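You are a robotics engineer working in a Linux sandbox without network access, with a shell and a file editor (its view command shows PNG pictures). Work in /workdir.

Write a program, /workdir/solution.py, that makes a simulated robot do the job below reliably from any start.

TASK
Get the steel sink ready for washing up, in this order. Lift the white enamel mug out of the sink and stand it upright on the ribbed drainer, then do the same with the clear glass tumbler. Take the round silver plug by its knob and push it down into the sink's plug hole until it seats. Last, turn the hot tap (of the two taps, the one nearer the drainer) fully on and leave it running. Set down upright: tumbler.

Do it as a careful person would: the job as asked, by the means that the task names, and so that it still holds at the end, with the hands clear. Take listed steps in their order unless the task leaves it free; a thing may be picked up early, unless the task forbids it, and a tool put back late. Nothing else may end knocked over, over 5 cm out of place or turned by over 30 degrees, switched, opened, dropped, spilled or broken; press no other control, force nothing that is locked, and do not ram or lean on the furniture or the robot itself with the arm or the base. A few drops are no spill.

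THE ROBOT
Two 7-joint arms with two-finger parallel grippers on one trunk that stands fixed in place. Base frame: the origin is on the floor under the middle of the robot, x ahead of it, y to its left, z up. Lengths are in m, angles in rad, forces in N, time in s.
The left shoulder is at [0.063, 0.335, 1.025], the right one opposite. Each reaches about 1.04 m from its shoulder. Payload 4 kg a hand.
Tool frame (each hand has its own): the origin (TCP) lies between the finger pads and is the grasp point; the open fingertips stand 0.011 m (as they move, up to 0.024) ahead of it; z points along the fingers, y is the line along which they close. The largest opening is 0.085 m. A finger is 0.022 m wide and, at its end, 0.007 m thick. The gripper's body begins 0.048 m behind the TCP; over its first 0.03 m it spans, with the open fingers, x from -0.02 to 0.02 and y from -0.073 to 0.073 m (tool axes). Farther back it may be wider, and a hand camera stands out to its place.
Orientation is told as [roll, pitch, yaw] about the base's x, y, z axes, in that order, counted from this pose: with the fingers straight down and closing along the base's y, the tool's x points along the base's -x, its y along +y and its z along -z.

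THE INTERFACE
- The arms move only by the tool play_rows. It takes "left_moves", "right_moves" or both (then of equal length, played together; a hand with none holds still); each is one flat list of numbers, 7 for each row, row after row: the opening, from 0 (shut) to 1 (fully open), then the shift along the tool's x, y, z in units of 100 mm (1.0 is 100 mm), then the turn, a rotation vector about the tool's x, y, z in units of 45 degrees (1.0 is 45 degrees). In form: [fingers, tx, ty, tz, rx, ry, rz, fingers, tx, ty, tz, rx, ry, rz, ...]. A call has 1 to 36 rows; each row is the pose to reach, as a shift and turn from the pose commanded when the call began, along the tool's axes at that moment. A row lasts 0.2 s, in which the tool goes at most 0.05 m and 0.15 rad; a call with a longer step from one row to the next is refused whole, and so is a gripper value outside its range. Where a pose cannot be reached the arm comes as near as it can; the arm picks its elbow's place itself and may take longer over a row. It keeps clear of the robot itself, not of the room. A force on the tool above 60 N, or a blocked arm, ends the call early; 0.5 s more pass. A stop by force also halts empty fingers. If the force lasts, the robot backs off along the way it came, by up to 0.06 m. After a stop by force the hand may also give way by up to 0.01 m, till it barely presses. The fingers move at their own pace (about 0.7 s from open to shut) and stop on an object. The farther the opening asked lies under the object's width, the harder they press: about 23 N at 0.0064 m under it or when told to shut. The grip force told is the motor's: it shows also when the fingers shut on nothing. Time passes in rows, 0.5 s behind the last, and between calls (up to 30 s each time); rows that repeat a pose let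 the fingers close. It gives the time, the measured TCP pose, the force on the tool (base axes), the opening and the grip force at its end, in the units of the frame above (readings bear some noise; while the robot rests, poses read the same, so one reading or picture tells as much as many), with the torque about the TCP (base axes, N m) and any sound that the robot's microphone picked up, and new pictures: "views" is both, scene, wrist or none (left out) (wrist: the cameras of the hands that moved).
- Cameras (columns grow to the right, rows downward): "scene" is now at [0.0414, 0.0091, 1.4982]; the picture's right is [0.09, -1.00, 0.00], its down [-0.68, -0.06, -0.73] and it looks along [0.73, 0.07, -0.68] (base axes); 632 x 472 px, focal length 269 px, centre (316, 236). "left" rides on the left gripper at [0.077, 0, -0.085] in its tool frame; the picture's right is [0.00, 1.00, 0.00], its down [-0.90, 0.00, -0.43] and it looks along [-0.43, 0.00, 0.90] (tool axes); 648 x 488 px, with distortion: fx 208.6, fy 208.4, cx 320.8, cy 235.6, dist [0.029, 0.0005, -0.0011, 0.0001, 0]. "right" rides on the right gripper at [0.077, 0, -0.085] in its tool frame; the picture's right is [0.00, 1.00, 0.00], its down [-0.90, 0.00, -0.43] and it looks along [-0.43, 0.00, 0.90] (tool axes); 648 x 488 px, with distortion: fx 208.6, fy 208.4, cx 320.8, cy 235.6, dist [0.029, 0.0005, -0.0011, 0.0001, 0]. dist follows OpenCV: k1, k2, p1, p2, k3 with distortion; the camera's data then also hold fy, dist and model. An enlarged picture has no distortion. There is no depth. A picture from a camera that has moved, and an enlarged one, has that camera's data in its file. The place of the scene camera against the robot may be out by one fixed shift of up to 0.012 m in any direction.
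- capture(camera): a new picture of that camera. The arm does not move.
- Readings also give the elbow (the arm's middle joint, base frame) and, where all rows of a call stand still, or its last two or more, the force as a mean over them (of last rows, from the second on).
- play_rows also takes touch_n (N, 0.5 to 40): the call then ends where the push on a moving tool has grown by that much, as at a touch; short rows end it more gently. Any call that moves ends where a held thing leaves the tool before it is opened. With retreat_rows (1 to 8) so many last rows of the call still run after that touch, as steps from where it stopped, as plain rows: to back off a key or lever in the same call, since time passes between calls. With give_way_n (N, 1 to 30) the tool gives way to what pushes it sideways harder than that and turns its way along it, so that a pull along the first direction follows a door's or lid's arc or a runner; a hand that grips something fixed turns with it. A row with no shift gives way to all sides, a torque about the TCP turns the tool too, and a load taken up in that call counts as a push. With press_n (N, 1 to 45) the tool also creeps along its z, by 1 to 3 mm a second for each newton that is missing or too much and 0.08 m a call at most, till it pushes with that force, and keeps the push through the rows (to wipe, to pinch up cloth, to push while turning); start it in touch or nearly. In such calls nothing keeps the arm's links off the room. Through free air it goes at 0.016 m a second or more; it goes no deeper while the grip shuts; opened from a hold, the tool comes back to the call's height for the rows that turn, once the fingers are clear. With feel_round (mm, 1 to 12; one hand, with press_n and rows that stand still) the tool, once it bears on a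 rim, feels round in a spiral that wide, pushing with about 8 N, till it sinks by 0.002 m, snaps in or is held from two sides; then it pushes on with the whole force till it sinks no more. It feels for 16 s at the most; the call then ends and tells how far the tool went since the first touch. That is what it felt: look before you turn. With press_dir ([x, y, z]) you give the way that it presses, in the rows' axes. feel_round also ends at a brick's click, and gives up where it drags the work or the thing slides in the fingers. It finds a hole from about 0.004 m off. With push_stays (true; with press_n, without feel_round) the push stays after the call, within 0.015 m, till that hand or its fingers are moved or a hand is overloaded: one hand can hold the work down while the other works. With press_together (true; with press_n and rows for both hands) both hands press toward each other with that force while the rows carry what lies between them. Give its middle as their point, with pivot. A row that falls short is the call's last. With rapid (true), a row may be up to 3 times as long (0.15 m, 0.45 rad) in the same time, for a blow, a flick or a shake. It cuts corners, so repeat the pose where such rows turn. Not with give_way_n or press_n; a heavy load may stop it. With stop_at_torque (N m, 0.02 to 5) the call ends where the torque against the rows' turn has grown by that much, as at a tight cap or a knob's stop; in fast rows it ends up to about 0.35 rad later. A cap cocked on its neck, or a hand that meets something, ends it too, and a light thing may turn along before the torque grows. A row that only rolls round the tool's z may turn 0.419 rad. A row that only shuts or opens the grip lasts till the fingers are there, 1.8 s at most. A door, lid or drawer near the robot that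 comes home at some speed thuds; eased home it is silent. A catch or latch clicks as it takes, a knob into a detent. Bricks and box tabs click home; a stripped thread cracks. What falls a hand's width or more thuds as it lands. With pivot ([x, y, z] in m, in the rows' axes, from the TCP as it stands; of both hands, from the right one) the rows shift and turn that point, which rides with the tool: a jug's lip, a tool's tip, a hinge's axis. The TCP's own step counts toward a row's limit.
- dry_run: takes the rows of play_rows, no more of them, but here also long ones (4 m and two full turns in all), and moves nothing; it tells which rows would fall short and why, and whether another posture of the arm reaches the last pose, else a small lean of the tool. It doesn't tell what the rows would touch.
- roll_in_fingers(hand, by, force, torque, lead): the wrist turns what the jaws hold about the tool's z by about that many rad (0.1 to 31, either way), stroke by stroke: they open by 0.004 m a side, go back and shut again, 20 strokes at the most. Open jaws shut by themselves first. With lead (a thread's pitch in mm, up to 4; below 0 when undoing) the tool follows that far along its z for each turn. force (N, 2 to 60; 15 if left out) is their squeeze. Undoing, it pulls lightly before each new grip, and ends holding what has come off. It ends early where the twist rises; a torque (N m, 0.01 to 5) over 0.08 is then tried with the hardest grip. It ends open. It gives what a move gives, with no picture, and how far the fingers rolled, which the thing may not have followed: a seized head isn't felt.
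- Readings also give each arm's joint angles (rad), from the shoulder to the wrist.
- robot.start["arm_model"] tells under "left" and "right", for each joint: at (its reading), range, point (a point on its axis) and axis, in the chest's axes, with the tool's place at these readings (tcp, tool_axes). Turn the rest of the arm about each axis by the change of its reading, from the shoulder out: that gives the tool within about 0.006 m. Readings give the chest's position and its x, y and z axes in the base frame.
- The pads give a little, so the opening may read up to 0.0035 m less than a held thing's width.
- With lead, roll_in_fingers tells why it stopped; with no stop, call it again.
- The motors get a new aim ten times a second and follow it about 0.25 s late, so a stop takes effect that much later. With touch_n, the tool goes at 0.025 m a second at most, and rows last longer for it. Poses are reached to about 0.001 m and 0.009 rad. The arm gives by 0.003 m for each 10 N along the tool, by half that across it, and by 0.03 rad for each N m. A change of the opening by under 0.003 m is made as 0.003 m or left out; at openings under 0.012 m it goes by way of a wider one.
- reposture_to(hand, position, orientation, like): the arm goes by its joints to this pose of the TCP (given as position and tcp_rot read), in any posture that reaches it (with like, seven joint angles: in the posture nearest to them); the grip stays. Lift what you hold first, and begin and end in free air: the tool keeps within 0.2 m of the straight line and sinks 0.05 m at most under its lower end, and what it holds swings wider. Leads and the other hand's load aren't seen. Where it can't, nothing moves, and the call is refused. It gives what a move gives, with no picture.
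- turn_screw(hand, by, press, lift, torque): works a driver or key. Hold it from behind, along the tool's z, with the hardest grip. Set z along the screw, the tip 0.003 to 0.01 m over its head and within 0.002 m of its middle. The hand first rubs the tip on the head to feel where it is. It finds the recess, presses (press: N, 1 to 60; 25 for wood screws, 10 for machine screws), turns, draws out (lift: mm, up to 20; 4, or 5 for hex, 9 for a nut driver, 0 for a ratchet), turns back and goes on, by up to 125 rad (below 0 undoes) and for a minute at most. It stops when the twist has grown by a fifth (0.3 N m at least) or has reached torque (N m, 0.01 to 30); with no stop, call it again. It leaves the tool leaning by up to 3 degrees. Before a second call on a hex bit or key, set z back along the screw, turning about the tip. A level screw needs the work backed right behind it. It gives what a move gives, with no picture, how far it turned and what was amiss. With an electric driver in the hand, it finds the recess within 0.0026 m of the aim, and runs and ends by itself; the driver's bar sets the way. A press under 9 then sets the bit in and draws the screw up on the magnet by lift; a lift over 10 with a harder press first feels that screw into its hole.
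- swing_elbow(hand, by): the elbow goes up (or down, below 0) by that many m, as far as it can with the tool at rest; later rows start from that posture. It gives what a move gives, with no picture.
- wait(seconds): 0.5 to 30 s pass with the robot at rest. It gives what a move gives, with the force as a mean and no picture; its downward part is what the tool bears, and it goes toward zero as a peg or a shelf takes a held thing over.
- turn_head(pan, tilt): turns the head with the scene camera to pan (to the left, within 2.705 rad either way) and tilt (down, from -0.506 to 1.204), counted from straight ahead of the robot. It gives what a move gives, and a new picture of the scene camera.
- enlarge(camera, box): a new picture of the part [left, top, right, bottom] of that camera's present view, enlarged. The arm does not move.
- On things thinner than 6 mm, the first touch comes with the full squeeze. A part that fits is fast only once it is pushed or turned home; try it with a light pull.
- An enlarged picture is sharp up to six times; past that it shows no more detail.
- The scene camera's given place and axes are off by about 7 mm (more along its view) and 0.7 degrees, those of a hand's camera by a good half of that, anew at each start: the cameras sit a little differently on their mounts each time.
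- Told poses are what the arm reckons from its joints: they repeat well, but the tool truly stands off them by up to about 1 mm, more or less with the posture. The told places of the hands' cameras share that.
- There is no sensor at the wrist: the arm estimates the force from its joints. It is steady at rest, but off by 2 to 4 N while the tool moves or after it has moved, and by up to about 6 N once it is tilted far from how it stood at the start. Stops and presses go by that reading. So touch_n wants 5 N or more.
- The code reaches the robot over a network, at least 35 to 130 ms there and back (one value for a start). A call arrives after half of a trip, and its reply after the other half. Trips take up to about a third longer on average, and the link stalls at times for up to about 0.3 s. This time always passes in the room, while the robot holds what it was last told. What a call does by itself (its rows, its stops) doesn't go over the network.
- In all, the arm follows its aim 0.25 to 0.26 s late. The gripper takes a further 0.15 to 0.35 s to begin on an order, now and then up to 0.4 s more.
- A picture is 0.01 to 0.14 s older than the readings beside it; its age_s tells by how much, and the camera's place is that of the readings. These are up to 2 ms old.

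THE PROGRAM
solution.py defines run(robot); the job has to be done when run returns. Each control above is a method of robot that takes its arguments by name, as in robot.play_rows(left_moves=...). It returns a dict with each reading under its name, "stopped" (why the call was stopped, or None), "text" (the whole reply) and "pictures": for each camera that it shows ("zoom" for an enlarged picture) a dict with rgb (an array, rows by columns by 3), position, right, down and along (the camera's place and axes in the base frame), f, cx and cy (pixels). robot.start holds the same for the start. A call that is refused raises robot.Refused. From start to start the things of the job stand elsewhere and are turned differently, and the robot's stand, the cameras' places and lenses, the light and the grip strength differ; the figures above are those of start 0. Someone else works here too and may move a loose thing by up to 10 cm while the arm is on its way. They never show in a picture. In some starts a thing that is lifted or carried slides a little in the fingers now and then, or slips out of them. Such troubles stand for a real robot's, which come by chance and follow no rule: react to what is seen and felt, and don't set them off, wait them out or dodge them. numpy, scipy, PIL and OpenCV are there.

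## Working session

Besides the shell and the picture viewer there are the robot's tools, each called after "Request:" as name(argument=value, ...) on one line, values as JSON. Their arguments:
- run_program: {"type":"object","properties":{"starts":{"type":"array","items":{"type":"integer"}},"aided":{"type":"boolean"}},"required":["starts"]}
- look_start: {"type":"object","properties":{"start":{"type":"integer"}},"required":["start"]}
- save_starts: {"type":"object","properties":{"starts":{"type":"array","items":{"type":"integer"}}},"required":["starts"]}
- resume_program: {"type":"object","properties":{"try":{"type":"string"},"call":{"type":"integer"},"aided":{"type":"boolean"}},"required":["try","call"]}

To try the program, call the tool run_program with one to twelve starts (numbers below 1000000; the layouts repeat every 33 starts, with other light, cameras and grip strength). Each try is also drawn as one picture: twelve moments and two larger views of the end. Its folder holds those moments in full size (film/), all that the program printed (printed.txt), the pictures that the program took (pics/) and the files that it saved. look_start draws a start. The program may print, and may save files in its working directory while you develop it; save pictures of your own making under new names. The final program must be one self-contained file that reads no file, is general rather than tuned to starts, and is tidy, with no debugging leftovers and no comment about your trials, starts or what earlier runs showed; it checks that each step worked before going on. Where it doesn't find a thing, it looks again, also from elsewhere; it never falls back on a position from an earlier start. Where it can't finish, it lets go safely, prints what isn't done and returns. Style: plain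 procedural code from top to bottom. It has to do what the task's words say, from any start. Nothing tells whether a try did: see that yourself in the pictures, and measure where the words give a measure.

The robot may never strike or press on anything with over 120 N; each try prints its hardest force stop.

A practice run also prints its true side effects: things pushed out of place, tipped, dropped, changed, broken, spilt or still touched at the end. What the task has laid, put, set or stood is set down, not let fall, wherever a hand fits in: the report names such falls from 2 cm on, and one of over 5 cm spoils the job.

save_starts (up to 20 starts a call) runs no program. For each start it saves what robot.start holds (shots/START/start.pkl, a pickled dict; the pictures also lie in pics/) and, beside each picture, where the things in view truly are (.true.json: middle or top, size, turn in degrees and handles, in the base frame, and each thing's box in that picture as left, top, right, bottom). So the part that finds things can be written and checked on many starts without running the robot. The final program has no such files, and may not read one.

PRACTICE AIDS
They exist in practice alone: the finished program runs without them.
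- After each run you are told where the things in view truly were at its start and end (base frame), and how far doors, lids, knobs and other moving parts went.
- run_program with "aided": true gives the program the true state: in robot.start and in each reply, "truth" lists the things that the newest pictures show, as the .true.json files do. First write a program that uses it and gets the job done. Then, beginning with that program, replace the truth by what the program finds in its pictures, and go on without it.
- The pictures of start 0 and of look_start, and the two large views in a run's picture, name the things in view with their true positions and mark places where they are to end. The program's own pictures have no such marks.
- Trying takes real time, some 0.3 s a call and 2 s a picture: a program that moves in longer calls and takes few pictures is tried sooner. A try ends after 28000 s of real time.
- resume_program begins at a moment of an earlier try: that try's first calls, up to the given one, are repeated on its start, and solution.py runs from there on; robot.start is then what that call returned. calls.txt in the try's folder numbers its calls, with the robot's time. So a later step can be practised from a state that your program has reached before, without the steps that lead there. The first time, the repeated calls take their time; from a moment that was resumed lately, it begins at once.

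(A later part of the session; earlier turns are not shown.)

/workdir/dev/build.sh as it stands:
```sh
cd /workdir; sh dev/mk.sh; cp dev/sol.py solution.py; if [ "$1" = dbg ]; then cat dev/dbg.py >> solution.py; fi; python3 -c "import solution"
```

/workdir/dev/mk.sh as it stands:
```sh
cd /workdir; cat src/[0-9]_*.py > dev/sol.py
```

```bash
cd /workdir && cat src/6_task.py
```

```text
# ---------------------------------------------------------------- taking and setting down

def holding(job):
    """Whether the fingers press on something as wide as what they should hold."""
    return job.load.widths[0] < reading(job, "grip_width") < job.load.widths[1] and reading(job, "finger_force") > 6


def feel_down_to(job, pose):
    """Feel the way down to a pose; nothing should be met before it."""
    feel_toward(job, pose, 7, 0.005)
    if reading(job, "position")[2] > pose[2] + 0.005:
        job.missed[job.hand].append(pose)
        raise RuntimeError("the hand met something on its way down")


def pinch(job, name, plan):
    """Come down on a thing in steps, checking at each that it is still there, and shut the fingers on it."""
    thing, pose = job.things[name], plan.take
    use_hand(job, plan.hand)
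    job.opening[job.hand] = PINCH_OPENING
    travel(job, raised(pose, HOVER))
    for next_height in (thing.foot[2] + HEIGHT[name] + 0.036 - pose[2], 0):
        picture = hand_picture(job, thing.foot + [0, 0, HEIGHT[name]], 0.075)
        score, foot = locate(picture, name, thing.foot, 0.02)
        if score < 0.45 or level_distance(foot, thing.foot) > 0.008:
            raise RuntimeError(f"the {name} is no longer where it was")
        pose, thing.foot = shifted(pose, foot - thing.foot), foot
        feel_down_to(job, raised(pose, next_height))
    set_fingers(job, 0)
    job.load = SimpleNamespace(name=name, foot=plan.held, balls=load_balls(name, thing, pose), across=False,
                               widths=(0.009, 0.026) if name == "plug" else (0.0012, 0.026))
    if not holding(job):
        job.load = None
        raise RuntimeError(f"the fingers missed the {name}")


def load_balls(name, thing, pose):
    """Balls in the tool's frame that cover a thing as it is taken at that pose."""
    middle = thing.foot + [0, 0, HEIGHT[name] / 2]
    balls = [(middle, np.hypot(RADIUS[name], HEIGHT[name] / 2) - 0.005)]
    if thing.handle is not None:
        balls.append((middle + 0.055 * bearing(thing.handle), 0.025))
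    return np.array([[*((point - pose[:3]) @ tool_axes(pose)), radius] for point, radius in balls])


def carried_over(job, pose):
    """The pose straight over this one at which the load is carried; the plug stays low where nothing stands near."""
    near = [name for name, thing in job.things.items() if np.linalg.norm(thing.foot - pose[:3]) < 0.28]
    return raised(pose, 0.04 if {job.load.name, *near} == {"plug"} else HOVER)


def lift(job):
    """Lift the load straight up, making sure early on that it is still held, a pinched wall still deeply."""
    name, start = job.load.name, present_pose(job)
    move(job, raised(start, 0.04), 0.01)
    if not holding(job):
        raise RuntimeError(f"the {name} slipped out of the fingers")
    if name != "plug" and not job.load.across:
        foot = load_foot(job)
        picture = hand_picture(job, foot + [0, 0, HEIGHT[name]], 0.07)
        sag = max(np.arange(0, 0.045, 0.004),
                  key=lambda by: circle_scores(picture, name, foot - [0, 0, by], 0.015, 0.001).max())
        if sag > 0.022:
            raise RuntimeError(f"the {name} has slid far down in the fingers")
    move(job, carried_over(job, start), 0.02)


def load_foot(job):
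    pose = present_pose(job)
    return pose[:3] + tool_axes(pose) @ job.load.foot


def lower_onto(job, pose):
    """Lower the load until it bears on what is under it, which it should at about that pose."""
    last = np.inf
    for _ in range(6):
        touched = feel_toward(job, raised(pose, -0.015), 6, 0.003)
        height = reading(job, "position")[2]
        if not holding(job):
            raise RuntimeError(f"the {job.load.name} slipped out of the fingers")
        if height > pose[2] + 0.06:
            job.missed[job.hand].append(pose)
            raise RuntimeError(f"the {job.load.name} met something on its way down")
        if not touched or height < pose[2] + 0.006 or height > last - 0.0015:
            return
        last = height


def let_go(job):
    """Open the fingers, draw them out from under a rim if need be, and go straight up off what was set down."""
    way_out = PAST_RIM[job.load.name] if job.load.across else 0
    pose = drawn_back(present_pose(job), way_out)
    set_fingers(job, min(job.load.widths[1] + 0.012, FULL_OPENING))
    note_load_left(job)
    if way_out:
        feel_toward(job, pose, 20, 0.005)
    feel_toward(job, raised(pose, 0.04), 20, 0.005)
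    move(job, raised(pose, HOVER), 0.02)


def note_load_left(job):
    """Note the load as standing under the place where the hand last had it."""
    foot = load_foot(job)
    foot[2] = BOWL_Z if depth_inside(BOWL, to_sink(job.sink, foot)) > 0 else DRAINER_Z
    job.things[job.load.name] = SimpleNamespace(foot=foot, handle=None)
    job.load = None


def set_down(job, pose, push=0):
    """Bring the load down at about that pose, push it down with that force, and let go."""
    travel(job, carried_over(job, pose))
    lower_onto(job, pose)
    if push and not feel_toward(job, raised(present_pose(job), -0.05), push, 0.002):
        raise RuntimeError(f"the {job.load.name} gave no resistance")
    let_go(job)


def carry(job, name, plan, push=0):
    pinch(job, name, plan)
    lift(job)
    set_down(job, plan.put, push)


def slide(job, name, ways, way_costs):
    """Draw a thing over the steel by the best of the ways that leave it room."""
    foot = job.things[name].foot
    plan = plan_carry(job, name, foot, foot[None], np.zeros(1), STEEPEST_PINCH)
    if plan is None:
        raise RuntimeError(f"no hand can take the {name} from where it is")
    room = np.min([room_around(job, foot + part * ways + [0, 0, 0.07], name) for part in (0.5, 1)], axis=0)
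    costs = end_strain(job, plan.hand, plan.take + np.pad(ways, ((0, 0), (0, 3))), name) - 100 * room + way_costs
    if np.isinf(costs.min()):
        raise RuntimeError(f"there is no room to draw the {name} along")
    pinch(job, name, plan)
    feel_toward(job, shifted(present_pose(job), ways[np.argmin(costs)] + [0, 0, 0.002]), 12, 0.005)
    let_go(job)


def neighbours(job, name, within):
    return [other for other, thing in job.things.items()
            if other != name and np.linalg.norm(thing.foot - job.things[name].foot) < within]


def ease(job, name):
    """For a thing that no hand can carry off: draw away a vessel that stands in the hand's way on the drainer,
    or else draw the thing itself toward the front of the bowl."""
    foot, crowding = job.things[name].foot, neighbours(job, name, 0.19)
    ways = np.vstack([length * bearing(np.radians(np.arange(0, 360, 15.0))) for length in (0.04, 0.08)])
    if name == "plug" and crowding:
        under_hand = foot - 0.06 * bearing(np.arctan2(foot[1], foot[0]))
        vessel = min(crowding, key=lambda other: level_distance(job.things[other].foot, under_hand))
        ends = job.things[vessel].foot + ways
        well_inside = depth_inside(DRAINER, to_sink(job.sink, ends)) > 0.06
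        slide(job, vessel, ways, np.where(well_inside, -20 * level_distance(ends, under_hand), np.inf))
    else:
        slide(job, name, ways, 10 * level_distance(to_sink(job.sink, foot + ways), [-0.1, 0.05]))


def turn_over(job, name):
    """Find a thing that has fallen over, take it across its middle and set it down to settle the right way up."""
    spot, axis = find_fallen(job, name)
    spots = np.vstack([free_spots(job, name, (-0.09, 0.0, 0.09), (-0.1, 0.1), BOWL_Z)[0],
                       free_spots(job, name, (-0.15, -0.05, 0.05), (0.42, 0.52, 0.62, 0.72), DRAINER_Z)[0]])
    plan = plan_turn_over(job, name, spot, axis, spots)
    if plan is None:
        raise RuntimeError(f"no hand can take the fallen {name} from where it lies")
    job.things[name] = SimpleNamespace(foot=spot, handle=None)
    use_hand(job, plan.hand)
    job.opening[job.hand] = FULL_OPENING
    travel(job, raised(drawn_back(plan.take, PAST_RIM[name]), HOVER))
    for way_left in (PAST_RIM[name], 0):
        feel_down_to(job, drawn_back(plan.take, way_left))
    set_fingers(job, 0)
    job.load = SimpleNamespace(name=name, foot=plan.held, across=True, widths=(0.015, 0.084),
                               balls=[[*plan.held, RADIUS[name] + PAST_RIM[name]]])
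    lift(job)
    set_down(job, plan.put)


def free_spots(job, name, xs, ys, z):
    """Those spots of a grid on the sink that leave room to the other things, and a cost for being near them."""
    spots = from_sink(job.sink, grid(xs, ys, [z]))
    gaps = np.ones(len(spots))
    for other, thing in job.things.items():
        if other != name:
            gaps = np.minimum(gaps, np.linalg.norm(spots - thing.foot, axis=1))
    return spots[gaps > 0.135], 6 * np.maximum(0.19 - gaps[gaps > 0.135], 0)


def bring(job, name, spots, costs, steepest, push=0):
    """Carry a thing to one of the spots and return True; or, where no one arm does that well,
    only to a place from which the rest is easier, and return False."""
    for other in neighbours(job, name, 0.25):
        seek(job, other)
    foot = job.things[name].foot
    direct = plan_carry(job, name, foot, spots, costs, steepest)
    if direct is None or direct.cost > 1.3:
        stops = np.vstack([free_spots(job, name, (-0.13, -0.05), (-0.13, -0.04, 0.06, 0.15), BOWL_Z)[0],
                           free_spots(job, name, (-0.19, -0.1), (0.39, 0.47), DRAINER_Z)[0]])
        onward = [plan_carry(job, name, stop, spots, costs, steepest) for stop in stops]
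        staged = plan_carry(job, name, foot, stops, np.array([plan.cost if plan else np.inf for plan in onward]),
                            STEEPEST_PINCH if name == "plug" else STEEPEST_LIFT)
        if staged and (direct is None or staged.cost < direct.cost):
            carry(job, name, staged)
            return False
    if direct is None:
        ease(job, name)
        return False
    carry(job, name, direct, push)
    return True


def put_aside(job):
    """Set the load down on the handiest free spot."""
    name, pose = job.load.name, present_pose(job)
    spots = np.vstack([free_spots(job, name, (-0.13, -0.03), (-0.14, 0.0, 0.14), BOWL_Z)[0],
                       free_spots(job, name, (-0.18, -0.08), (0.4, 0.5, 0.6), DRAINER_Z)[0]])
    if job.load.across:
        spots[:, 2] += FALLEN_HEIGHT[name]
    spot_of, yaws = grid(range(len(spots)), pose[3] + np.radians(np.arange(0, 360, 20))).T
    puts = make_poses(job.hand, spots[spot_of.astype(int)], yaws, pose[4], job.load.foot)
    costs = end_strain(job, job.hand, puts, name) + level_distance(puts, pose) + 0.3 * np.abs(puts[:, 3] - pose[3])
    if np.isinf(costs.min()):
        raise RuntimeError(f"there is no room to put the {name} aside")
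    set_down(job, puts[np.argmin(costs)])


def back_off(job):
    """After a mishap: get the hand clear and the elbow up, and set down whatever is still held."""
    if job.hand is None:
        return
    if job.load and not holding(job):
        note_load_left(job)
    if job.load is None:
        set_fingers(job, max(job.opening[job.hand], PINCH_OPENING))
    pose = present_pose(job)
    if clearance(job, job.hand, pose[None], hand_balls(PINCH_OPENING), job.load and job.load.name)[0] < 0.02:
        feel_toward(job, raised(pose, 0.06), 20, 0.005)
    for height in np.arange(reading(job, "position")[2] + 0.1, 1.2, 0.1):
        if elbow_sag(job) < 0.05 or feel_toward(job, raised(pose, height - pose[2]), 20, 0.005):
            break
        raise_elbow(job)
    if job.load:
        put_aside(job)


# ---------------------------------------------------------------- the steps of the job

def stand_on_drainer(job, name):
    """One go at a vessel. Returns whether it is then seen standing on the drainer."""
    if not seek(job, name):
        turn_over(job, name)
        return False
    if not on_drainer(job, name):
        spots, costs = free_spots(job, name, np.arange(-0.17, 0.12, 0.04), np.arange(0.41, 0.74, 0.04), DRAINER_Z)
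        costs += 2 * np.maximum(0.13 - depth_inside(DRAINER, to_sink(job.sink, spots)), 0)
        if name == "mug":
            # The corner that both arms reach is kept for the tumbler.
            costs += 3 * np.maximum(0.17 - level_distance(to_sink(job.sink, spots), [-0.17, 0.41]), 0)
        bring(job, name, spots, costs, STEEPEST_LIFT)
        find(job, name)
    return on_drainer(job, name)


def keep_on_drainer(job):
    return stand_on_drainer(job, "mug") and stand_on_drainer(job, "tumbler")


def measure(job, name, near):
    """The middle of the plug or of its hole as seen from close by, where the camera is truest."""
    score, middle = locate(look_from(job, near + [0, 0, 0.145], near, 0.055), name, near, 0.012)
    if score < 0.6:
        raise RuntimeError(f"the {name} does not show from close by")
    return middle


def find_plug_hole(job):
    near = from_sink(job.sink, [0, 0, BOWL_Z])
    for offset in ([0, 0, 0.25], [-0.06, 0.05, 0.28], [-0.06, -0.05, 0.33]):
        score, hole = locate(look_from(job, near + offset, near, 0.08), "plug hole", near, 0.04)
        if score > 0.7:
            return measure(job, "plug hole", hole)
    raise RuntimeError("the plug hole is not to be seen")


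def seat_plug(job):
    """One go at the plug. Returns whether it was pushed down and is then seen in the middle of the hole."""
    if job.hole is None:
        job.hole = find_plug_hole(job)
    if not seek(job, "plug"):
        turn_over(job, "plug")
        return False
    if not bring(job, "plug", job.hole[None], np.zeros(1), STEEPEST_PUSH, push=40):
        return False
    find(job, "plug")
    return np.linalg.norm(measure(job, "plug", job.things["plug"].foot) - job.hole) < 0.004


def look_at_tap(job, facing):
    """Look at the hot tap from the front: the middle of its spokes and their bearing."""
    near = from_sink(job.sink, [TAP_X, TAP_Y, SPOKE_Z])
    for offset in ([-0.09, 0, 0.04], [-0.13, 0, 0.07], [-0.12, 0.03, 0.09]):
        travel(job, np.append(near + turn_z(job.sink[2]) @ offset, facing))
        picture = hand_picture(job, near, 0.06)
        hub = find_cap(picture, near, 0.05)
        if hub is not None:
            hub[2] = SPOKE_Z
            return hub, spoke_bearing(picture, hub)
    raise RuntimeError("the hot tap is not to be seen")


def open_hot_tap(job):
    """One go at the tap: the shut fingertips push its front spoke anticlockwise up to the stop.
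    Returns whether the stop was felt and the head is seen to have made its quarter turn."""
    facing = np.array([job.sink[2], 1.15, 0])
    at_tap = np.append(from_sink(job.sink, [TAP_X, TAP_Y, SPOKE_Z]), facing)
    use_hand(job, min(SIDE, key=lambda hand: posture(hand, at_tap[None])[2][0]))
    job.opening[job.hand] = 0
    hub, spokes = look_at_tap(job, facing)
    if job.tap_shut is None:
        job.tap_shut = job.sink[2] + np.pi + wrap(4 * (spokes - job.sink[2])) / 4
    ahead, left = bearing(job.sink[2]), bearing(job.sink[2] + np.pi / 2)

    def turned():
        return (spokes - job.tap_shut + 0.04) % (np.pi / 2) - 0.04

    def behind_spoke(angle, gap):
        spoke = job.tap_shut + angle
        corner = hub + (0.025 + 0.007 * angle) * bearing(spoke) - gap * bearing(spoke + np.pi / 2)
        return np.append(corner + 0.007 * left - 0.024 * tool_axes(at_tap)[:, 2], facing)

    for force in (15, 25, 40):
        entry = behind_spoke(turned(), 0.011)
        move(job, shifted(entry, -0.04 * ahead), 0.02)
        feel_toward(job, entry, 8)
        play(job, [entry] + [behind_spoke(angle, 0.004) for angle in np.arange(turned(), 1.4, 0.06)])
        at_stop = feel_toward(job, shifted(present_pose(job), 0.03 * ahead), force, 0.002)
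        move(job, shifted(present_pose(job), -0.06 * ahead), 0.015)
        hub, spokes = look_at_tap(job, facing)
        if at_stop and turned() > 1.44:
            return True
    return False


def look_round(job):
    """Find the sink and the things on it."""
    if job.sink is None:
        clear_the_view(job)
        find_sink(job)
    survey(job, DRAINER, ["plug"])
    survey(job, BOWL, ["mug", "tumbler"])
    return True


def attempt(job, step, *arguments):
    """Run a step once. A mishap is told and counts as a failure."""
    try:
        return step(job, *arguments)
    except (RuntimeError, job.robot.Refused) as trouble:
        print(f"Trouble: {trouble}.")
        return False


def keep_trying(job, step, *arguments):
    """Repeat a step until it is seen to have worked, backing off after each go that has not."""
    for _ in range(10):
        if job.load is None and attempt(job, step, *arguments):
            return True
        attempt(job, back_off)
    return False


def put_down_where_it_is(job):
    """Lower a load for which there is no way onto whatever is under it, and let go."""
    for _ in range(4):
        if feel_toward(job, raised(present_pose(job), -0.14), 6):
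            break
    let_go(job)


def withdraw(job):
    put_hand_away(job)
    return True


def run(robot):
    job = SimpleNamespace(robot=robot, readings=robot.start, hand=None, load=None,
                          opening=dict.fromkeys(SIDE, FULL_OPENING), missed={hand: [] for hand in SIDE},
                          mounts={hand: camera_mount(robot.start, hand) for hand in SIDE}, camera_shifts={},
                          sink=None, hole=None, tap_shut=None, things={})
    steps = [("find the sink", look_round),
             ("stand the mug on the drainer", stand_on_drainer, "mug"),
             ("stand the tumbler on the drainer", stand_on_drainer, "tumbler"),
             ("seat the plug", seat_plug),
             ("see that mug and tumbler still stand on the drainer", keep_on_drainer),
             ("turn the hot tap fully on", open_hot_tap)]
    for number, (title, *step) in enumerate(steps):
        if not keep_trying(job, *step):
            print("Not done:", "; ".join(left[0] for left in steps[number:]))
            break
        print("Done:", title)
    if job.load:
        attempt(job, put_down_where_it_is)
    keep_trying(job, withdraw)
```

```bash
cd /workdir && cat src/2_vis.py
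```

```text
# ---------------------------------------------------------------- reading pictures

def project(picture, points):
    """Pixel columns and rows of base-frame points in a picture without distortion."""
    offset = np.asarray(points, float) - picture["position"]
    depth = np.maximum(offset @ picture["along"], 1e-4)
    return (picture["cx"] + picture["f"] * (offset @ picture["right"]) / depth,
            picture["cy"] + picture["f"] * (offset @ picture["down"]) / depth)


def pixel_at_height(picture, column, row, z):
    ray = (picture["along"] + picture["right"] * (column - picture["cx"]) / picture["f"]
           + picture["down"] * (row - picture["cy"]) / picture["f"])
    return picture["position"] + ray * (z - picture["position"][2]) / ray[2]


def brightness(picture, blur=0.7):
    """Log brightness, in which an edge counts the same in shade as in glare."""
    grey = picture["rgb"].astype(np.float32).mean(axis=2)
    return np.log(cv2.GaussianBlur(grey, (0, 0), blur) + 25.0)


def sample(image, picture, points):
    columns, rows = project(picture, points)
    return map_coordinates(image, [rows, columns], order=1, mode="nearest")


def colours(picture, points):
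    """Log red, green and blue at base-frame points."""
    image = np.log(cv2.GaussianBlur(picture["rgb"].astype(np.float32), (0, 0), 0.7) + 15.0)
    return np.stack([sample(image[..., k], picture, points) for k in range(3)], axis=-1)


def top_view(image, picture, middle, half, cell):
    """The image as seen straight from above on the level plane through middle (rows: x, columns: y)."""
    ticks = np.arange(-round(half / cell), round(half / cell) + 1) * cell
    x, y = np.meshgrid(middle[0] + ticks, middle[1] + ticks, indexing="ij")
    columns, rows = project(picture, np.dstack([x, y, np.full_like(x, middle[2])]))
    pixels_per_cell = cell * picture["f"] / np.linalg.norm(middle - picture["position"])
    if pixels_per_cell > 1.5:
        image = cv2.GaussianBlur(image, (0, 0), 0.45 * pixels_per_cell)
    return cv2.remap(image, columns.astype(np.float32), rows.astype(np.float32), cv2.INTER_LINEAR,
                     borderMode=cv2.BORDER_CONSTANT, borderValue=float("nan"))


def edge_field(view, faint):
    """Edge directions as (cos, sin) of the doubled angle; faint edges count nearly like strong ones."""
    along_x, along_y = (np.nan_to_num(g) for g in np.gradient(view))
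    xx, yy, xy = (cv2.GaussianBlur(a, (0, 0), 0.9) for a in (along_x ** 2, along_y ** 2, along_x * along_y))
    strength = xx + yy + faint ** 2
    return np.dstack([(xx - yy) / strength, 2 * xy / strength]).astype(np.float32)


def outline_scores(field, points, normals, cell):
    """For each cell of an edge field: how well the outline fits when laid there (1 at best)."""
    reach = int(np.abs(points[:, :2]).max() / cell) + 2
    kernel = np.zeros((2 * reach + 1, 2 * reach + 1, 2), np.float32)
    spots = points[:, :2] / cell + reach
    doubled = np.stack([np.cos(2 * normals), np.sin(2 * normals)], axis=1) / len(points)
    for corner in grid((0, 1), (0, 1)):
        cells = (np.floor(spots) + corner).astype(int)
        share = np.prod(1 - np.abs(spots - cells), axis=1)
        np.add.at(kernel, (cells[:, 0], cells[:, 1]), doubled * share[:, None])
    return sum(cv2.filter2D(field[..., k], -1, kernel[..., k], borderType=cv2.BORDER_CONSTANT) for k in (0, 1))


def peak(scores, middle, cell):
    """The best score of a map that is centred on middle, and its place."""
    best = np.array(np.unravel_index(np.argmax(scores), scores.shape))
    return scores.max(), middle + np.append((best - len(scores) // 2) * cell, 0.0)


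def sink_outline():
    """Points on the edges of the sink's top and on the drainer's ribs, with their normals."""
    points, normals = [], []
    for x0, x1, y0, y1 in (BOWL, DRAINER, WORKTOP):
        for edge, normal in ((grid((x0, x1), np.arange(y0 + 0.04, y1 - 0.04, 0.003), [0]), 0.0),
                             (grid(np.arange(x0 + 0.04, x1 - 0.04, 0.003), (y0, y1), [0]), np.pi / 2)):
            points.append(edge)
            normals.append(np.full(len(edge), normal))
    ribs = grid(np.linspace(-0.222, 0.172, 10), np.arange(0.34, 0.80, 0.015), [0])
    return np.vstack(points + [ribs]), np.concatenate(normals + [np.zeros(len(ribs))])


def match_sink(picture, middle, half, cell, yaws):
    """The best fit of the sink's outline in a picture: its score and the sink's (x, y, yaw)."""
    field = edge_field(top_view(brightness(picture, 0.5), picture, middle, half, cell), 0.02)
    points, normals = sink_outline()
    centre = points.mean(axis=0)
    fits = []
    for yaw in yaws:
        score, place = peak(outline_scores(field, (points - centre) @ turn_z(yaw).T, normals + yaw, cell),
                            middle, cell)
        fits.append((score, np.append((place - turn_z(yaw) @ centre)[:2], yaw)))
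    return max(fits, key=lambda fit: fit[0])


def circle_scores(picture, name, middle, half, cell):
    """For each spot within half of middle: how well the thing's circles show if its foot stands there."""
    image = brightness(picture)
    angles = np.linspace(0, 2 * np.pi, 360, endpoint=False)
    total = 0.0
    for radius, height, weight in CIRCLES[name]:
        border = int(radius / cell) + 3
        view = top_view(image, picture, middle + [0, 0, height], (round(half / cell) + border) * cell, cell)
        scores = outline_scores(edge_field(view, 0.02), radius * bearing(angles), angles, cell)
        total = total + weight * scores[border:-border, border:-border]
    return total


def edge_agreement(field, points, normals, cell):
    """How well an edge field's edges at points (from its middle) lie across the given normals."""
    spots = [points[..., k] / cell + len(field) // 2 for k in (0, 1)]
    cos, sin = (map_coordinates(field[..., k], spots, order=1) for k in (0, 1))
    return cos * np.cos(2 * normals) + sin * np.sin(2 * normals)


def bar_scores(picture, middle, radii, half_width, angles):
    """For each angle: how well the two sides of a level bar show that points away from middle."""
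    cell = 0.0005
    field = edge_field(top_view(brightness(picture), picture, middle, radii[1] + 0.01, cell), 0.015)
    sides = grid(np.linspace(*radii, 12), (-half_width, half_width))
    angles = angles[:, None]
    points = sides[:, :1] * bearing(angles) + sides[:, 1:] * bearing(angles + np.pi / 2)
    return edge_agreement(field, points, angles + np.pi / 2, cell).mean(axis=1)


def handle_bearing(picture, foot):
    """The bearing on which a short bar of the mug's own colour shows beside a mug that stands at foot."""
    angles, cell = np.radians(np.arange(0, 360, 2.0)), 0.0005
    middle, outward, across = foot + [0, 0, 0.064], bearing(angles[:, None]), bearing(angles[:, None] + np.pi / 2)
    sides = bar_scores(picture, middle, (0.05, 0.069), 0.007, angles)
    runs_on = np.maximum(bar_scores(picture, middle, (0.082, 0.1), 0.007, angles), 0)
    field = edge_field(top_view(brightness(picture), picture, foot + [0, 0, 0.045], 0.09, cell), 0.015)
    end = edge_agreement(field, 0.0765 * outward + np.linspace(-0.005, 0.005, 5)[:, None] * across,
                         angles[:, None], cell).mean(axis=1)
    patch = grid(np.linspace(0.05, 0.066, 6), (-0.004, 0, 0.004))
    enamel = np.median(colours(picture, foot + [0, 0, 0.078] + 0.0385 * bearing(angles)), axis=0)
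    off = colours(picture, middle + patch[:, :1] * outward + patch[:, 1:] * across) - enamel
    off_shade = off.mean(axis=2, keepdims=True)
    unlike = (0.3 * np.abs(off_shade) + 15 * np.abs(off - off_shade)).mean(axis=(1, 2))
    return angles[np.argmax(sides + 0.5 * end - 0.5 * runs_on - unlike)]


def fallen_outlines(name, spots, axis, eye):
    """Points round the plug's disc, or round a vessel as eye sees it, if it lies fallen over on each of the spots."""
    middles = spots[:, None] + [0, 0, FALLEN_HEIGHT[name]]
    across = np.cross(axis, eye - middles)
    across /= np.linalg.norm(across, axis=2, keepdims=True)
    lap = np.arange(0.05, 4, 0.1)[:, None]
    if name == "plug":
        along, around, radius = 0, lap * np.pi / 2, RADIUS[name]
    else:
        along = np.interp(lap, range(5), (-0.5, -0.5, 0.5, 0.5, -0.5))
        around = np.interp(lap, range(5), (0.1, 3.04, 3.04, 0.1, 0.1))
        radius = np.interp(along, (-0.5, 0.5), TAPER[name])
    outward = np.cos(around) * across + np.sin(around) * np.cross(across, axis)
    return middles + HEIGHT[name] * along * axis + radius * outward


def fit_fallen(pictures, name, near, half, taken=()):
    """Where within half of near, and off the places that are taken, a thing that has fallen over shows best:
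    how well its outline fits (1 at best), the spot under it, and the direction from its foot to its top."""
    for span, step, turn in ((half, 0.006, 15), (0.012, 0.0008, 2)):
        ticks = np.arange(-span, span + step / 2, step)
        spots, axes = near + grid(ticks, ticks, [0]), fallen_axes(name, turn)
        scores = np.zeros((len(spots), len(axes)))
        for picture in pictures:
            eye = picture["position"]
            blur = 0.4 * step * picture["f"] / np.linalg.norm(near - eye)
            field = cv2.GaussianBlur(edge_field(brightness(picture), 0.012), (0, 0), blur)
            for k, axis in enumerate(axes):
                columns, rows = np.float32(project(picture, fallen_outlines(name, spots, axis, eye)))
                cos, sin = cv2.split(cv2.remap(field, columns, rows, cv2.INTER_LINEAR))
                normals = np.arctan2(-np.gradient(rows, axis=1), np.gradient(columns, axis=1))
                scores[:, k] += (cos * np.cos(2 * normals) + sin * np.sin(2 * normals)).mean(axis=1) / len(pictures)
        for place in taken:
            scores[np.linalg.norm(spots - place, axis=1) < 0.8 * RADIUS[name]] = 0
        best_spot, best_axis = np.unravel_index(np.argmax(scores), scores.shape)
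        near = spots[best_spot]
    return scores.max(), near, axes[best_axis]


def is_look_alike(picture, name, foot):
    """Whether the circles at foot are not those of the named thing standing upright: the open plug hole
    has a strainer, an upturned plug shows no knob, and the mug has a blue rim that the tumbler has not."""
    if name == "plug":
        return (circle_scores(picture, "strainer", foot, 0.015, 0.0008).max() > 0.75
                or circle_scores(picture, "knob", foot, 0.006, 0.0004).max() < 0.4)
    rings = np.arange(0.032, 0.053, 0.001)[:, None, None] * bearing(np.radians(np.arange(0, 360, 2.0)))
    red, _, blue = np.moveaxis(colours(picture, foot + [0, 0, HEIGHT["mug"]] + rings), -1, 0)
    blueness = np.median(blue - red, axis=1)
    blue_rim = blueness[8:16].max() > max(blueness[:3].mean(), blueness[-2:].mean()) + 0.035
    return blue_rim != (name == "mug")


def find_cap(picture, near, within):
    """The middle of the hot tap's red cap if it shows that close to near, else None."""
    rgb = cv2.GaussianBlur(picture["rgb"].astype(np.float32), (0, 0), 0.8) + 15
    redness = rgb[..., 0] / rgb[..., 1:].max(axis=2)
    mask = (redness > max(1.3, np.sqrt(redness.max()))).astype(np.uint8)
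    _, _, stats, middles = cv2.connectedComponentsWithStats(mask)
    for blob in 1 + np.argsort(-stats[1:, cv2.CC_STAT_AREA]):
        place = pixel_at_height(picture, *middles[blob], CAP_Z)
        if stats[blob, cv2.CC_STAT_AREA] > 15 and level_distance(place, near) < within:
            return place
    return None


def spoke_bearing(picture, hub):
    """The bearing, within a quarter turn, of the four spokes of a tap head."""
    angles = np.radians(np.arange(0, 360, 0.5))
    scores = bar_scores(picture, hub, (0.017, 0.03), 0.0045, angles).reshape(4, -1).mean(axis=0)
    return angles[np.argmax(scores)]


def camera_shift(picture, tcp, axes, opening):
    """How far the hand camera truly sits off its given place (tool axes), from where the open fingertips show."""
    slope_down, slope_right = np.gradient(cv2.GaussianBlur(brightness(picture, 0.5), (0, 0), 1.8))
    points, normals = [], []
    for side in (-1, 1):
        for ends in ([[0.007, 0, 0.011], [-0.007, 0, 0.011]],
                     [[-0.011, 0, 0.006], [-0.011, 0, -0.020]],
                     [[0.0103, 0.006, 0.0093], [0.0103, 0.001, 0.0093]]):
            edge = np.linspace(*((np.array(ends) + [0, opening / 2, 0]) * [1, side, 1]), 10)
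            columns, rows = project(picture, tcp + edge @ axes.T)
            outward = side * np.array([rows[0] - rows[-1], columns[-1] - columns[0]])
            points.append(edge)
            normals += [outward / np.linalg.norm(outward)] * len(edge)
    points, normals = np.vstack(points), np.array(normals)
    shift = np.zeros(3)
    for span, count in ((0.013, 41), (0.0012, 13)):
        shifts = shift + grid(*[np.linspace(-span, span, count)] * 3)
        places = tcp + (points - shifts[:, None]) @ axes.T
        slope = (sample(slope_right, picture, places) * normals[:, 0]
                 + sample(slope_down, picture, places) * normals[:, 1])
        contrast = (np.sign(slope) * np.sqrt(np.abs(slope))).mean(axis=1)
        shift = shifts[np.argmax(contrast)]
    return contrast.max(), shift
```

```bash
cd /workdir && sh dev/build.sh && awk 'length>120' solution.py | wc -l && python3 -m pyflakes solution.py 2>&1 | head; grep -n "open(\|np.save\|imwrite\|truth\|pickle" solution.py; md5sum solution.py
```

```text
0
python3.13: No module named pyflakes
d1b694ffae5ada0706ba46741404300d  solution.py
```

Request:
run_program(starts=[400,401,402,403,404,405,406,407,408,409,410,427])

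```text
start 400: the program ran to its end; ended at 374 s after 186 calls; force stops 0; side effects: none; picture: runs/047_start400/film.png
truly, at the start (base frame, m): enamel mug middle [0.87, -0.121, 0.657], turned 60.0 degrees; catering sink drainer top [0.725, 0.345, 0.895], turned -90.0 degrees; tumbler middle [0.626, -0.316, 0.663], turned 40.0 degrees; plug middle [0.563, 0.216, 0.908], turned 137.0 degrees; catering sink plug hole top [0.73, -0.228, 0.617], turned -90.0 degrees; hot tap head middle [0.99, -0.138, 1.073], turned to 0.0 degrees (shut 0.0, open 85.0)
truly, at the end (base frame, m): enamel mug middle [0.731, 0.184, 0.935], turned 64.0 degrees; catering sink drainer top [0.725, 0.345, 0.895], turned -90.0 degrees; tumbler middle [0.803, 0.384, 0.941], turned 94.0 degrees; plug middle [0.73, -0.228, 0.63], turned 107.0 degrees; catering sink plug hole top [0.73, -0.228, 0.617], turned -90.0 degrees; hot tap head middle [0.99, -0.138, 1.073], turned to 85.0 degrees (shut 0.0, open 85.0)
truly, parts that move: hot tap head turns from 0 (shut) to 85 (open) degrees: 0 at the start, 0 to 85 on the way, 85 at the end; cold tap head turns from 0 (shut) to 85 (open) degrees: 0 at the start, 0 to 0 on the way, 0 at the end
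Done: find the sink
Trouble: the mug is no longer where it was.
Done: stand the mug on the drainer
Done: stand the tumbler on the drainer
Done: seat the plug
Done: see that mug and tumbler still stand on the drainer
Done: turn the hot tap fully on

start 401: the program ran to its end; ended at 376 s after 179 calls; force stops 0; side effects: none; picture: runs/047_start401/film.png
truly, at the start (base frame, m): enamel mug middle [0.595, -0.062, 0.657], turned -95.0 degrees; catering sink drainer top [0.725, 0.345, 0.895], turned -90.0 degrees; tumbler middle [0.8, -0.307, 0.663], turned 46.0 degrees; plug middle [0.524, 0.352, 0.908], turned -35.0 degrees; catering sink plug hole top [0.73, -0.228, 0.617], turned -90.0 degrees; hot tap head middle [0.99, -0.138, 1.073], turned to 0.0 degrees (shut 0.0, open 85.0)
truly, at the end (base frame, m): enamel mug middle [0.714, 0.286, 0.935], turned -75.0 degrees; catering sink drainer top [0.725, 0.345, 0.895], turned -90.0 degrees; tumbler middle [0.552, 0.191, 0.941], turned 41.0 degrees; plug middle [0.73, -0.229, 0.63], turned -88.0 degrees; catering sink plug hole top [0.73, -0.228, 0.617], turned -90.0 degrees; hot tap head middle [0.99, -0.138, 1.073], turned to 85.0 degrees (shut 0.0, open 85.0)
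truly, parts that move: hot tap head turns from 0 (shut) to 85 (open) degrees: 0 at the start, 0 to 85 on the way, 85 at the end; cold tap head turns from 0 (shut) to 85 (open) degrees: 0 at the start, 0 to 0 on the way, 0 at the end
Done: find the sink
Done: stand the mug on the drainer
Done: stand the tumbler on the drainer
Done: seat the plug
Done: see that mug and tumbler still stand on the drainer
Done: turn the hot tap fully on

start 402: the program ran to its end; ended at 358 s after 185 calls; force stops 0; side effects: none; picture: runs/047_start402/film.png
truly, at the start (base frame, m): enamel mug middle [0.872, -0.146, 0.657], turned 146.0 degrees; catering sink drainer top [0.725, 0.295, 0.895], turned -90.0 degrees; tumbler middle [0.801, -0.438, 0.663], turned 89.0 degrees; plug middle [0.58, 0.327, 0.908], turned 57.0 degrees; catering sink plug hole top [0.73, -0.278, 0.617], turned -90.0 degrees; hot tap head middle [0.99, -0.188, 1.073], turned to 0.0 degrees (shut 0.0, open 85.0)
truly, at the end (base frame, m): enamel mug middle [0.716, 0.124, 0.935], turned -177.0 degrees; catering sink drainer top [0.725, 0.295, 0.895], turned -90.0 degrees; tumbler middle [0.56, 0.137, 0.941], turned 132.0 degrees; plug middle [0.73, -0.276, 0.63], turned 24.0 degrees; catering sink plug hole top [0.73, -0.278, 0.617], turned -90.0 degrees; hot tap head middle [0.99, -0.188, 1.073], turned to 85.0 degrees (shut 0.0, open 85.0)
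truly, parts that move: hot tap head turns from 0 (shut) to 85 (open) degrees: 0 at the start, 0 to 85 on the way, 85 at the end; cold tap head turns from 0 (shut) to 85 (open) degrees: 0 at the start, 0 to 0 on the way, 0 at the end
Done: find the sink
Done: stand the mug on the drainer
Done: stand the tumbler on the drainer
Done: seat the plug
Done: see that mug and tumbler still stand on the drainer
Done: turn the hot tap fully on

start 403: the program ran to its end; ended at 356 s after 177 calls; force stops 0; side effects: none; picture: runs/047_start403/film.png
truly, at the start (base frame, m): enamel mug middle [0.659, 0.002, 0.657], turned -96.0 degrees; catering sink drainer top [0.725, 0.445, 0.895], turned -90.0 degrees; tumbler middle [0.835, -0.172, 0.663], turned 1.0 degrees; plug middle [0.635, 0.264, 0.908], turned 146.0 degrees; catering sink plug hole top [0.73, -0.128, 0.617], turned -90.0 degrees; hot tap head middle [0.99, -0.038, 1.073], turned to 0.0 degrees (shut 0.0, open 85.0)
truly, at the end (base frame, m): enamel mug middle [0.605, 0.47, 0.935], turned -57.0 degrees; catering sink drainer top [0.725, 0.445, 0.895], turned -90.0 degrees; tumbler middle [0.759, 0.393, 0.941], turned 30.0 degrees; plug middle [0.728, -0.127, 0.63], turned 116.0 degrees; catering sink plug hole top [0.73, -0.128, 0.617], turned -90.0 degrees; hot tap head middle [0.99, -0.038, 1.073], turned to 85.0 degrees (shut 0.0, open 85.0)
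truly, parts that move: hot tap head turns from 0 (shut) to 85 (open) degrees: 0 at the start, 0 to 85 on the way, 85 at the end; cold tap head turns from 0 (shut) to 85 (open) degrees: 0 at the start, 0 to 0 on the way, 0 at the end
Done: find the sink
Done: stand the mug on the drainer
Done: stand the tumbler on the drainer
Done: seat the plug
Done: see that mug and tumbler still stand on the drainer
Done: turn the hot tap fully on

start 404: the program ran to its end; ended at 301 s after 144 calls; force stops 0; side effects: none; picture: runs/047_start404/film.png
truly, at the start (base frame, m): enamel mug middle [0.773, -0.062, 0.657], turned 47.0 degrees; catering sink drainer top [0.725, 0.445, 0.895], turned -90.0 degrees; tumbler middle [0.532, -0.336, 0.663], turned -114.0 degrees; plug middle [0.501, 0.411, 0.908], turned 132.0 degrees; catering sink plug hole top [0.73, -0.128, 0.617], turned -90.0 degrees; hot tap head middle [0.99, -0.038, 1.073], turned to 0.0 degrees (shut 0.0, open 85.0)
truly, at the end (base frame, m): enamel mug middle [0.754, 0.365, 0.935], turned 100.0 degrees; catering sink drainer top [0.725, 0.445, 0.895], turned -90.0 degrees; tumbler middle [0.758, 0.564, 0.941], turned 3.0 degrees; plug middle [0.729, -0.128, 0.63], turned 82.0 degrees; catering sink plug hole top [0.73, -0.128, 0.617], turned -90.0 degrees; hot tap head middle [0.99, -0.038, 1.073], turned to 85.0 degrees (shut 0.0, open 85.0)
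truly, parts that move: hot tap head turns from 0 (shut) to 85 (open) degrees: 0 at the start, 0 to 85 on the way, 85 at the end; cold tap head turns from 0 (shut) to 85 (open) degrees: 0 at the start, 0 to 0 on the way, 0 at the end
Done: find the sink
Done: stand the mug on the drainer
Done: stand the tumbler on the drainer
Done: seat the plug
Done: see that mug and tumbler still stand on the drainer
Done: turn the hot tap fully on

start 405: the program ran to its end; ended at 390 s after 198 calls; force stops 0; side effects: none; picture: runs/047_start405/film.png
truly, at the start (base frame, m): enamel mug middle [0.872, -0.13, 0.657], turned 19.0 degrees; catering sink drainer top [0.725, 0.345, 0.895], turned -90.0 degrees; tumbler middle [0.783, -0.282, 0.663], turned -44.0 degrees; plug middle [0.607, 0.319, 0.908], turned 131.0 degrees; catering sink plug hole top [0.73, -0.228, 0.617], turned -90.0 degrees; hot tap head middle [0.99, -0.138, 1.073], turned to 0.0 degrees (shut 0.0, open 85.0)
truly, at the end (base frame, m): enamel mug middle [0.725, 0.197, 0.935], turned 54.0 degrees; catering sink drainer top [0.725, 0.345, 0.895], turned -90.0 degrees; tumbler middle [0.559, 0.182, 0.941], turned -12.0 degrees; plug middle [0.731, -0.226, 0.63], turned 81.0 degrees; catering sink plug hole top [0.73, -0.228, 0.617], turned -90.0 degrees; hot tap head middle [0.99, -0.138, 1.073], turned to 85.0 degrees (shut 0.0, open 85.0)
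truly, parts that move: hot tap head turns from 0 (shut) to 85 (open) degrees: 0 at the start, 0 to 85 on the way, 85 at the end; cold tap head turns from 0 (shut) to 85 (open) degrees: 0 at the start, 0 to 0 on the way, 0 at the end
Done: find the sink
Done: stand the mug on the drainer
Trouble: the tumbler is no longer where it was.
Done: stand the tumbler on the drainer
Done: seat the plug
Done: see that mug and tumbler still stand on the drainer
Done: turn the hot tap fully on

start 406: the program ran to its end; ended at 360 s after 176 calls; force stops 0; side effects: none; picture: runs/047_start406/film.png
truly, at the start (base frame, m): enamel mug middle [0.603, -0.118, 0.657], turned 43.0 degrees; catering sink drainer top [0.725, 0.345, 0.895], turned -90.0 degrees; tumbler middle [0.74, -0.286, 0.663], turned 74.0 degrees; plug middle [0.542, 0.396, 0.908], turned 34.0 degrees; catering sink plug hole top [0.73, -0.228, 0.617], turned -90.0 degrees; hot tap head middle [0.99, -0.138, 1.073], turned to 0.0 degrees (shut 0.0, open 85.0)
truly, at the end (base frame, m): enamel mug middle [0.726, 0.309, 0.935], turned 43.0 degrees; catering sink drainer top [0.725, 0.345, 0.895], turned -90.0 degrees; tumbler middle [0.557, 0.177, 0.941], turned 95.0 degrees; plug middle [0.729, -0.227, 0.63], turned -25.0 degrees; catering sink plug hole top [0.73, -0.228, 0.617], turned -90.0 degrees; hot tap head middle [0.99, -0.138, 1.073], turned to 85.0 degrees (shut 0.0, open 85.0)
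truly, parts that move: hot tap head turns from 0 (shut) to 85 (open) degrees: 0 at the start, 0 to 85 on the way, 85 at the end; cold tap head turns from 0 (shut) to 85 (open) degrees: 0 at the start, 0 to 0 on the way, 0 at the end
Done: find the sink
Done: stand the mug on the drainer
Done: stand the tumbler on the drainer
Done: seat the plug
Done: see that mug and tumbler still stand on the drainer
Done: turn the hot tap fully on

start 407: the program ran to its end; ended at 412 s after 207 calls; force stops 0; side effects: none; picture: runs/047_start407/film.png
truly, at the start (base frame, m): enamel mug middle [0.839, -0.216, 0.657], turned -5.0 degrees; catering sink drainer top [0.725, 0.445, 0.895], turned -90.0 degrees; tumbler middle [0.523, -0.134, 0.663], turned 78.0 degrees; plug middle [0.705, 0.39, 0.908], turned -170.0 degrees; catering sink plug hole top [0.73, -0.128, 0.617], turned -90.0 degrees; hot tap head middle [0.99, -0.038, 1.073], turned to 0.0 degrees (shut 0.0, open 85.0)
truly, at the end (base frame, m): enamel mug middle [0.619, 0.571, 0.935], turned 43.0 degrees; catering sink drainer top [0.725, 0.445, 0.895], turned -90.0 degrees; tumbler middle [0.566, 0.287, 0.941], turned 129.0 degrees; plug middle [0.729, -0.129, 0.63], turned 152.0 degrees; catering sink plug hole top [0.73, -0.128, 0.617], turned -90.0 degrees; hot tap head middle [0.99, -0.038, 1.073], turned to 85.0 degrees (shut 0.0, open 85.0)
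truly, parts that move: hot tap head turns from 0 (shut) to 85 (open) degrees: 0 at the start, 0 to 85 on the way, 85 at the end; cold tap head turns from 0 (shut) to 85 (open) degrees: 0 at the start, 0 to 0 on the way, 0 at the end
Done: find the sink
Done: stand the mug on the drainer
Done: stand the tumbler on the drainer
Trouble: the plug is no longer where it was.
Done: seat the plug
Done: see that mug and tumbler still stand on the drainer
Done: turn the hot tap fully on

start 408: the program ran to its end; ended at 238 s after 124 calls; force stops 0; side effects: none; picture: runs/047_start408/film.png
truly, at the start (base frame, m): enamel mug middle [0.686, 0.534, 0.657], turned -42.0 degrees; catering sink drainer top [0.339, 0.757, 0.895], turned -45.0 degrees; tumbler middle [0.595, 0.382, 0.663], turned -94.0 degrees; plug middle [0.267, 0.542, 0.908], turned -98.0 degrees; catering sink plug hole top [0.748, 0.355, 0.617], turned -45.0 degrees; hot tap head middle [0.868, 0.603, 1.073], turned to 0.0 degrees (shut 0.0, open 85.0)
truly, at the end (base frame, m): enamel mug middle [0.521, 0.75, 0.935], turned 24.0 degrees; catering sink drainer top [0.339, 0.757, 0.895], turned -45.0 degrees; tumbler middle [0.309, 0.83, 0.941], turned -36.0 degrees; plug middle [0.747, 0.356, 0.63], turned -147.0 degrees; catering sink plug hole top [0.748, 0.355, 0.617], turned -45.0 degrees; hot tap head middle [0.868, 0.603, 1.073], turned to 85.0 degrees (shut 0.0, open 85.0)
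truly, parts that move: hot tap head turns from 0 (shut) to 85 (open) degrees: 0 at the start, 0 to 85 on the way, 85 at the end; cold tap head turns from 0 (shut) to 85 (open) degrees: 0 at the start, 0 to 0 on the way, 0 at the end
Done: find the sink
Done: stand the mug on the drainer
Done: stand the tumbler on the drainer
Done: seat the plug
Done: see that mug and tumbler still stand on the drainer
Done: turn the hot tap fully on

start 409: the program ran to its end; ended at 326 s after 159 calls; force stops 0; side effects: none; picture: runs/047_start409/film.png
truly, at the start (base frame, m): enamel mug middle [0.716, -0.101, 0.657], turned 164.0 degrees; catering sink drainer top [0.725, 0.295, 0.895], turned -90.0 degrees; tumbler middle [0.704, -0.48, 0.663], turned 89.0 degrees; plug middle [0.511, 0.097, 0.908], turned 175.0 degrees; catering sink plug hole top [0.73, -0.278, 0.617], turned -90.0 degrees; hot tap head middle [0.99, -0.188, 1.073], turned to 0.0 degrees (shut 0.0, open 85.0)
truly, at the end (base frame, m): enamel mug middle [0.746, 0.169, 0.935], turned 178.0 degrees; catering sink drainer top [0.725, 0.295, 0.895], turned -90.0 degrees; tumbler middle [0.598, 0.254, 0.941], turned 178.0 degrees; plug middle [0.73, -0.278, 0.63], turned 136.0 degrees; catering sink plug hole top [0.73, -0.278, 0.617], turned -90.0 degrees; hot tap head middle [0.99, -0.188, 1.073], turned to 85.0 degrees (shut 0.0, open 85.0); glasswasher start button middle [0.482, 0.83, 1.061], slid to -0.0 (shut 0.0, open 0.002)
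truly, parts that move: hot tap head turns from 0 (shut) to 85 (open) degrees: 0 at the start, 0 to 85 on the way, 85 at the end; glasswasher start button slides from 0 (shut) to 2 (open) mm: -0 at the start, -0 to -0 on the way, -0 at the end; cold tap head turns from 0 (shut) to 85 (open) degrees: 0 at the start, 0 to 0 on the way, 0 at the end
Done: find the sink
Done: stand the mug on the drainer
Done: stand the tumbler on the drainer
Done: seat the plug
Done: see that mug and tumbler still stand on the drainer
Done: turn the hot tap fully on

start 410: the program ran to its end; ended at 415 s after 200 calls; force stops 0; side effects: none; picture: runs/047_start410/film.png
truly, at the start (base frame, m): enamel mug middle [0.6, -0.252, 0.657], turned -106.0 degrees; catering sink drainer top [0.725, 0.295, 0.895], turned -90.0 degrees; tumbler middle [0.88, -0.48, 0.663], turned -65.0 degrees; plug middle [0.556, 0.066, 0.908], turned 15.0 degrees; catering sink plug hole top [0.73, -0.278, 0.617], turned -90.0 degrees; hot tap head middle [0.99, -0.188, 1.073], turned to 0.0 degrees (shut 0.0, open 85.0)
truly, at the end (base frame, m): enamel mug middle [0.76, 0.279, 0.935], turned -70.0 degrees; catering sink drainer top [0.725, 0.295, 0.895], turned -90.0 degrees; tumbler middle [0.562, 0.284, 0.941], turned 8.0 degrees; plug middle [0.728, -0.277, 0.631], turned -23.0 degrees; catering sink plug hole top [0.73, -0.278, 0.617], turned -90.0 degrees; hot tap head middle [0.99, -0.188, 1.073], turned to 85.0 degrees (shut 0.0, open 85.0)
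truly, parts that move: hot tap head turns from 0 (shut) to 85 (open) degrees: 0 at the start, 0 to 85 on the way, 85 at the end; cold tap head turns from 0 (shut) to 85 (open) degrees: 0 at the start, 0 to 0 on the way, 0 at the end
Done: find the sink
Done: stand the mug on the drainer
Done: stand the tumbler on the drainer
Trouble: the plug is no longer where it was.
Done: seat the plug
Done: see that mug and tumbler still stand on the drainer
Done: turn the hot tap fully on

start 427: the program ran to its end; ended at 317 s after 181 calls; force stops 0; side effects: none; picture: runs/047_start427/film.png
truly, at the start (base frame, m): enamel mug middle [0.611, -0.462, 0.657], turned 42.0 degrees; catering sink drainer top [0.969, -0.127, 0.895], turned -135.0 degrees; tumbler middle [0.298, -0.555, 0.663], turned 96.0 degrees; plug middle [0.875, -0.054, 0.908], turned -80.0 degrees; catering sink plug hole top [0.568, -0.535, 0.617], turned -135.0 degrees; hot tap head middle [0.815, -0.656, 1.073], turned to 0.0 degrees (shut 0.0, open 85.0)
truly, at the end (base frame, m): enamel mug middle [0.851, -0.24, 0.935], turned 64.0 degrees; catering sink drainer top [0.969, -0.127, 0.895], turned -135.0 degrees; tumbler middle [0.734, -0.13, 0.941], turned -121.0 degrees; plug middle [0.567, -0.535, 0.631], turned -73.0 degrees; catering sink plug hole top [0.568, -0.535, 0.617], turned -135.0 degrees; hot tap head middle [0.815, -0.656, 1.073], turned to 85.0 degrees (shut 0.0, open 85.0)
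truly, parts that move: hot tap head turns from 0 (shut) to 85 (open) degrees: 0 at the start, 0 to 85 on the way, 85 at the end; cold tap head turns from 0 (shut) to 85 (open) degrees: 0 at the start, 0 to 0 on the way, 0 at the end
Done: find the sink
Done: stand the mug on the drainer
Done: stand the tumbler on the drainer
Trouble: the plug is no longer where it was.
Done: seat the plug
Done: see that mug and tumbler still stand on the drainer
Done: turn the hot tap fully on
```

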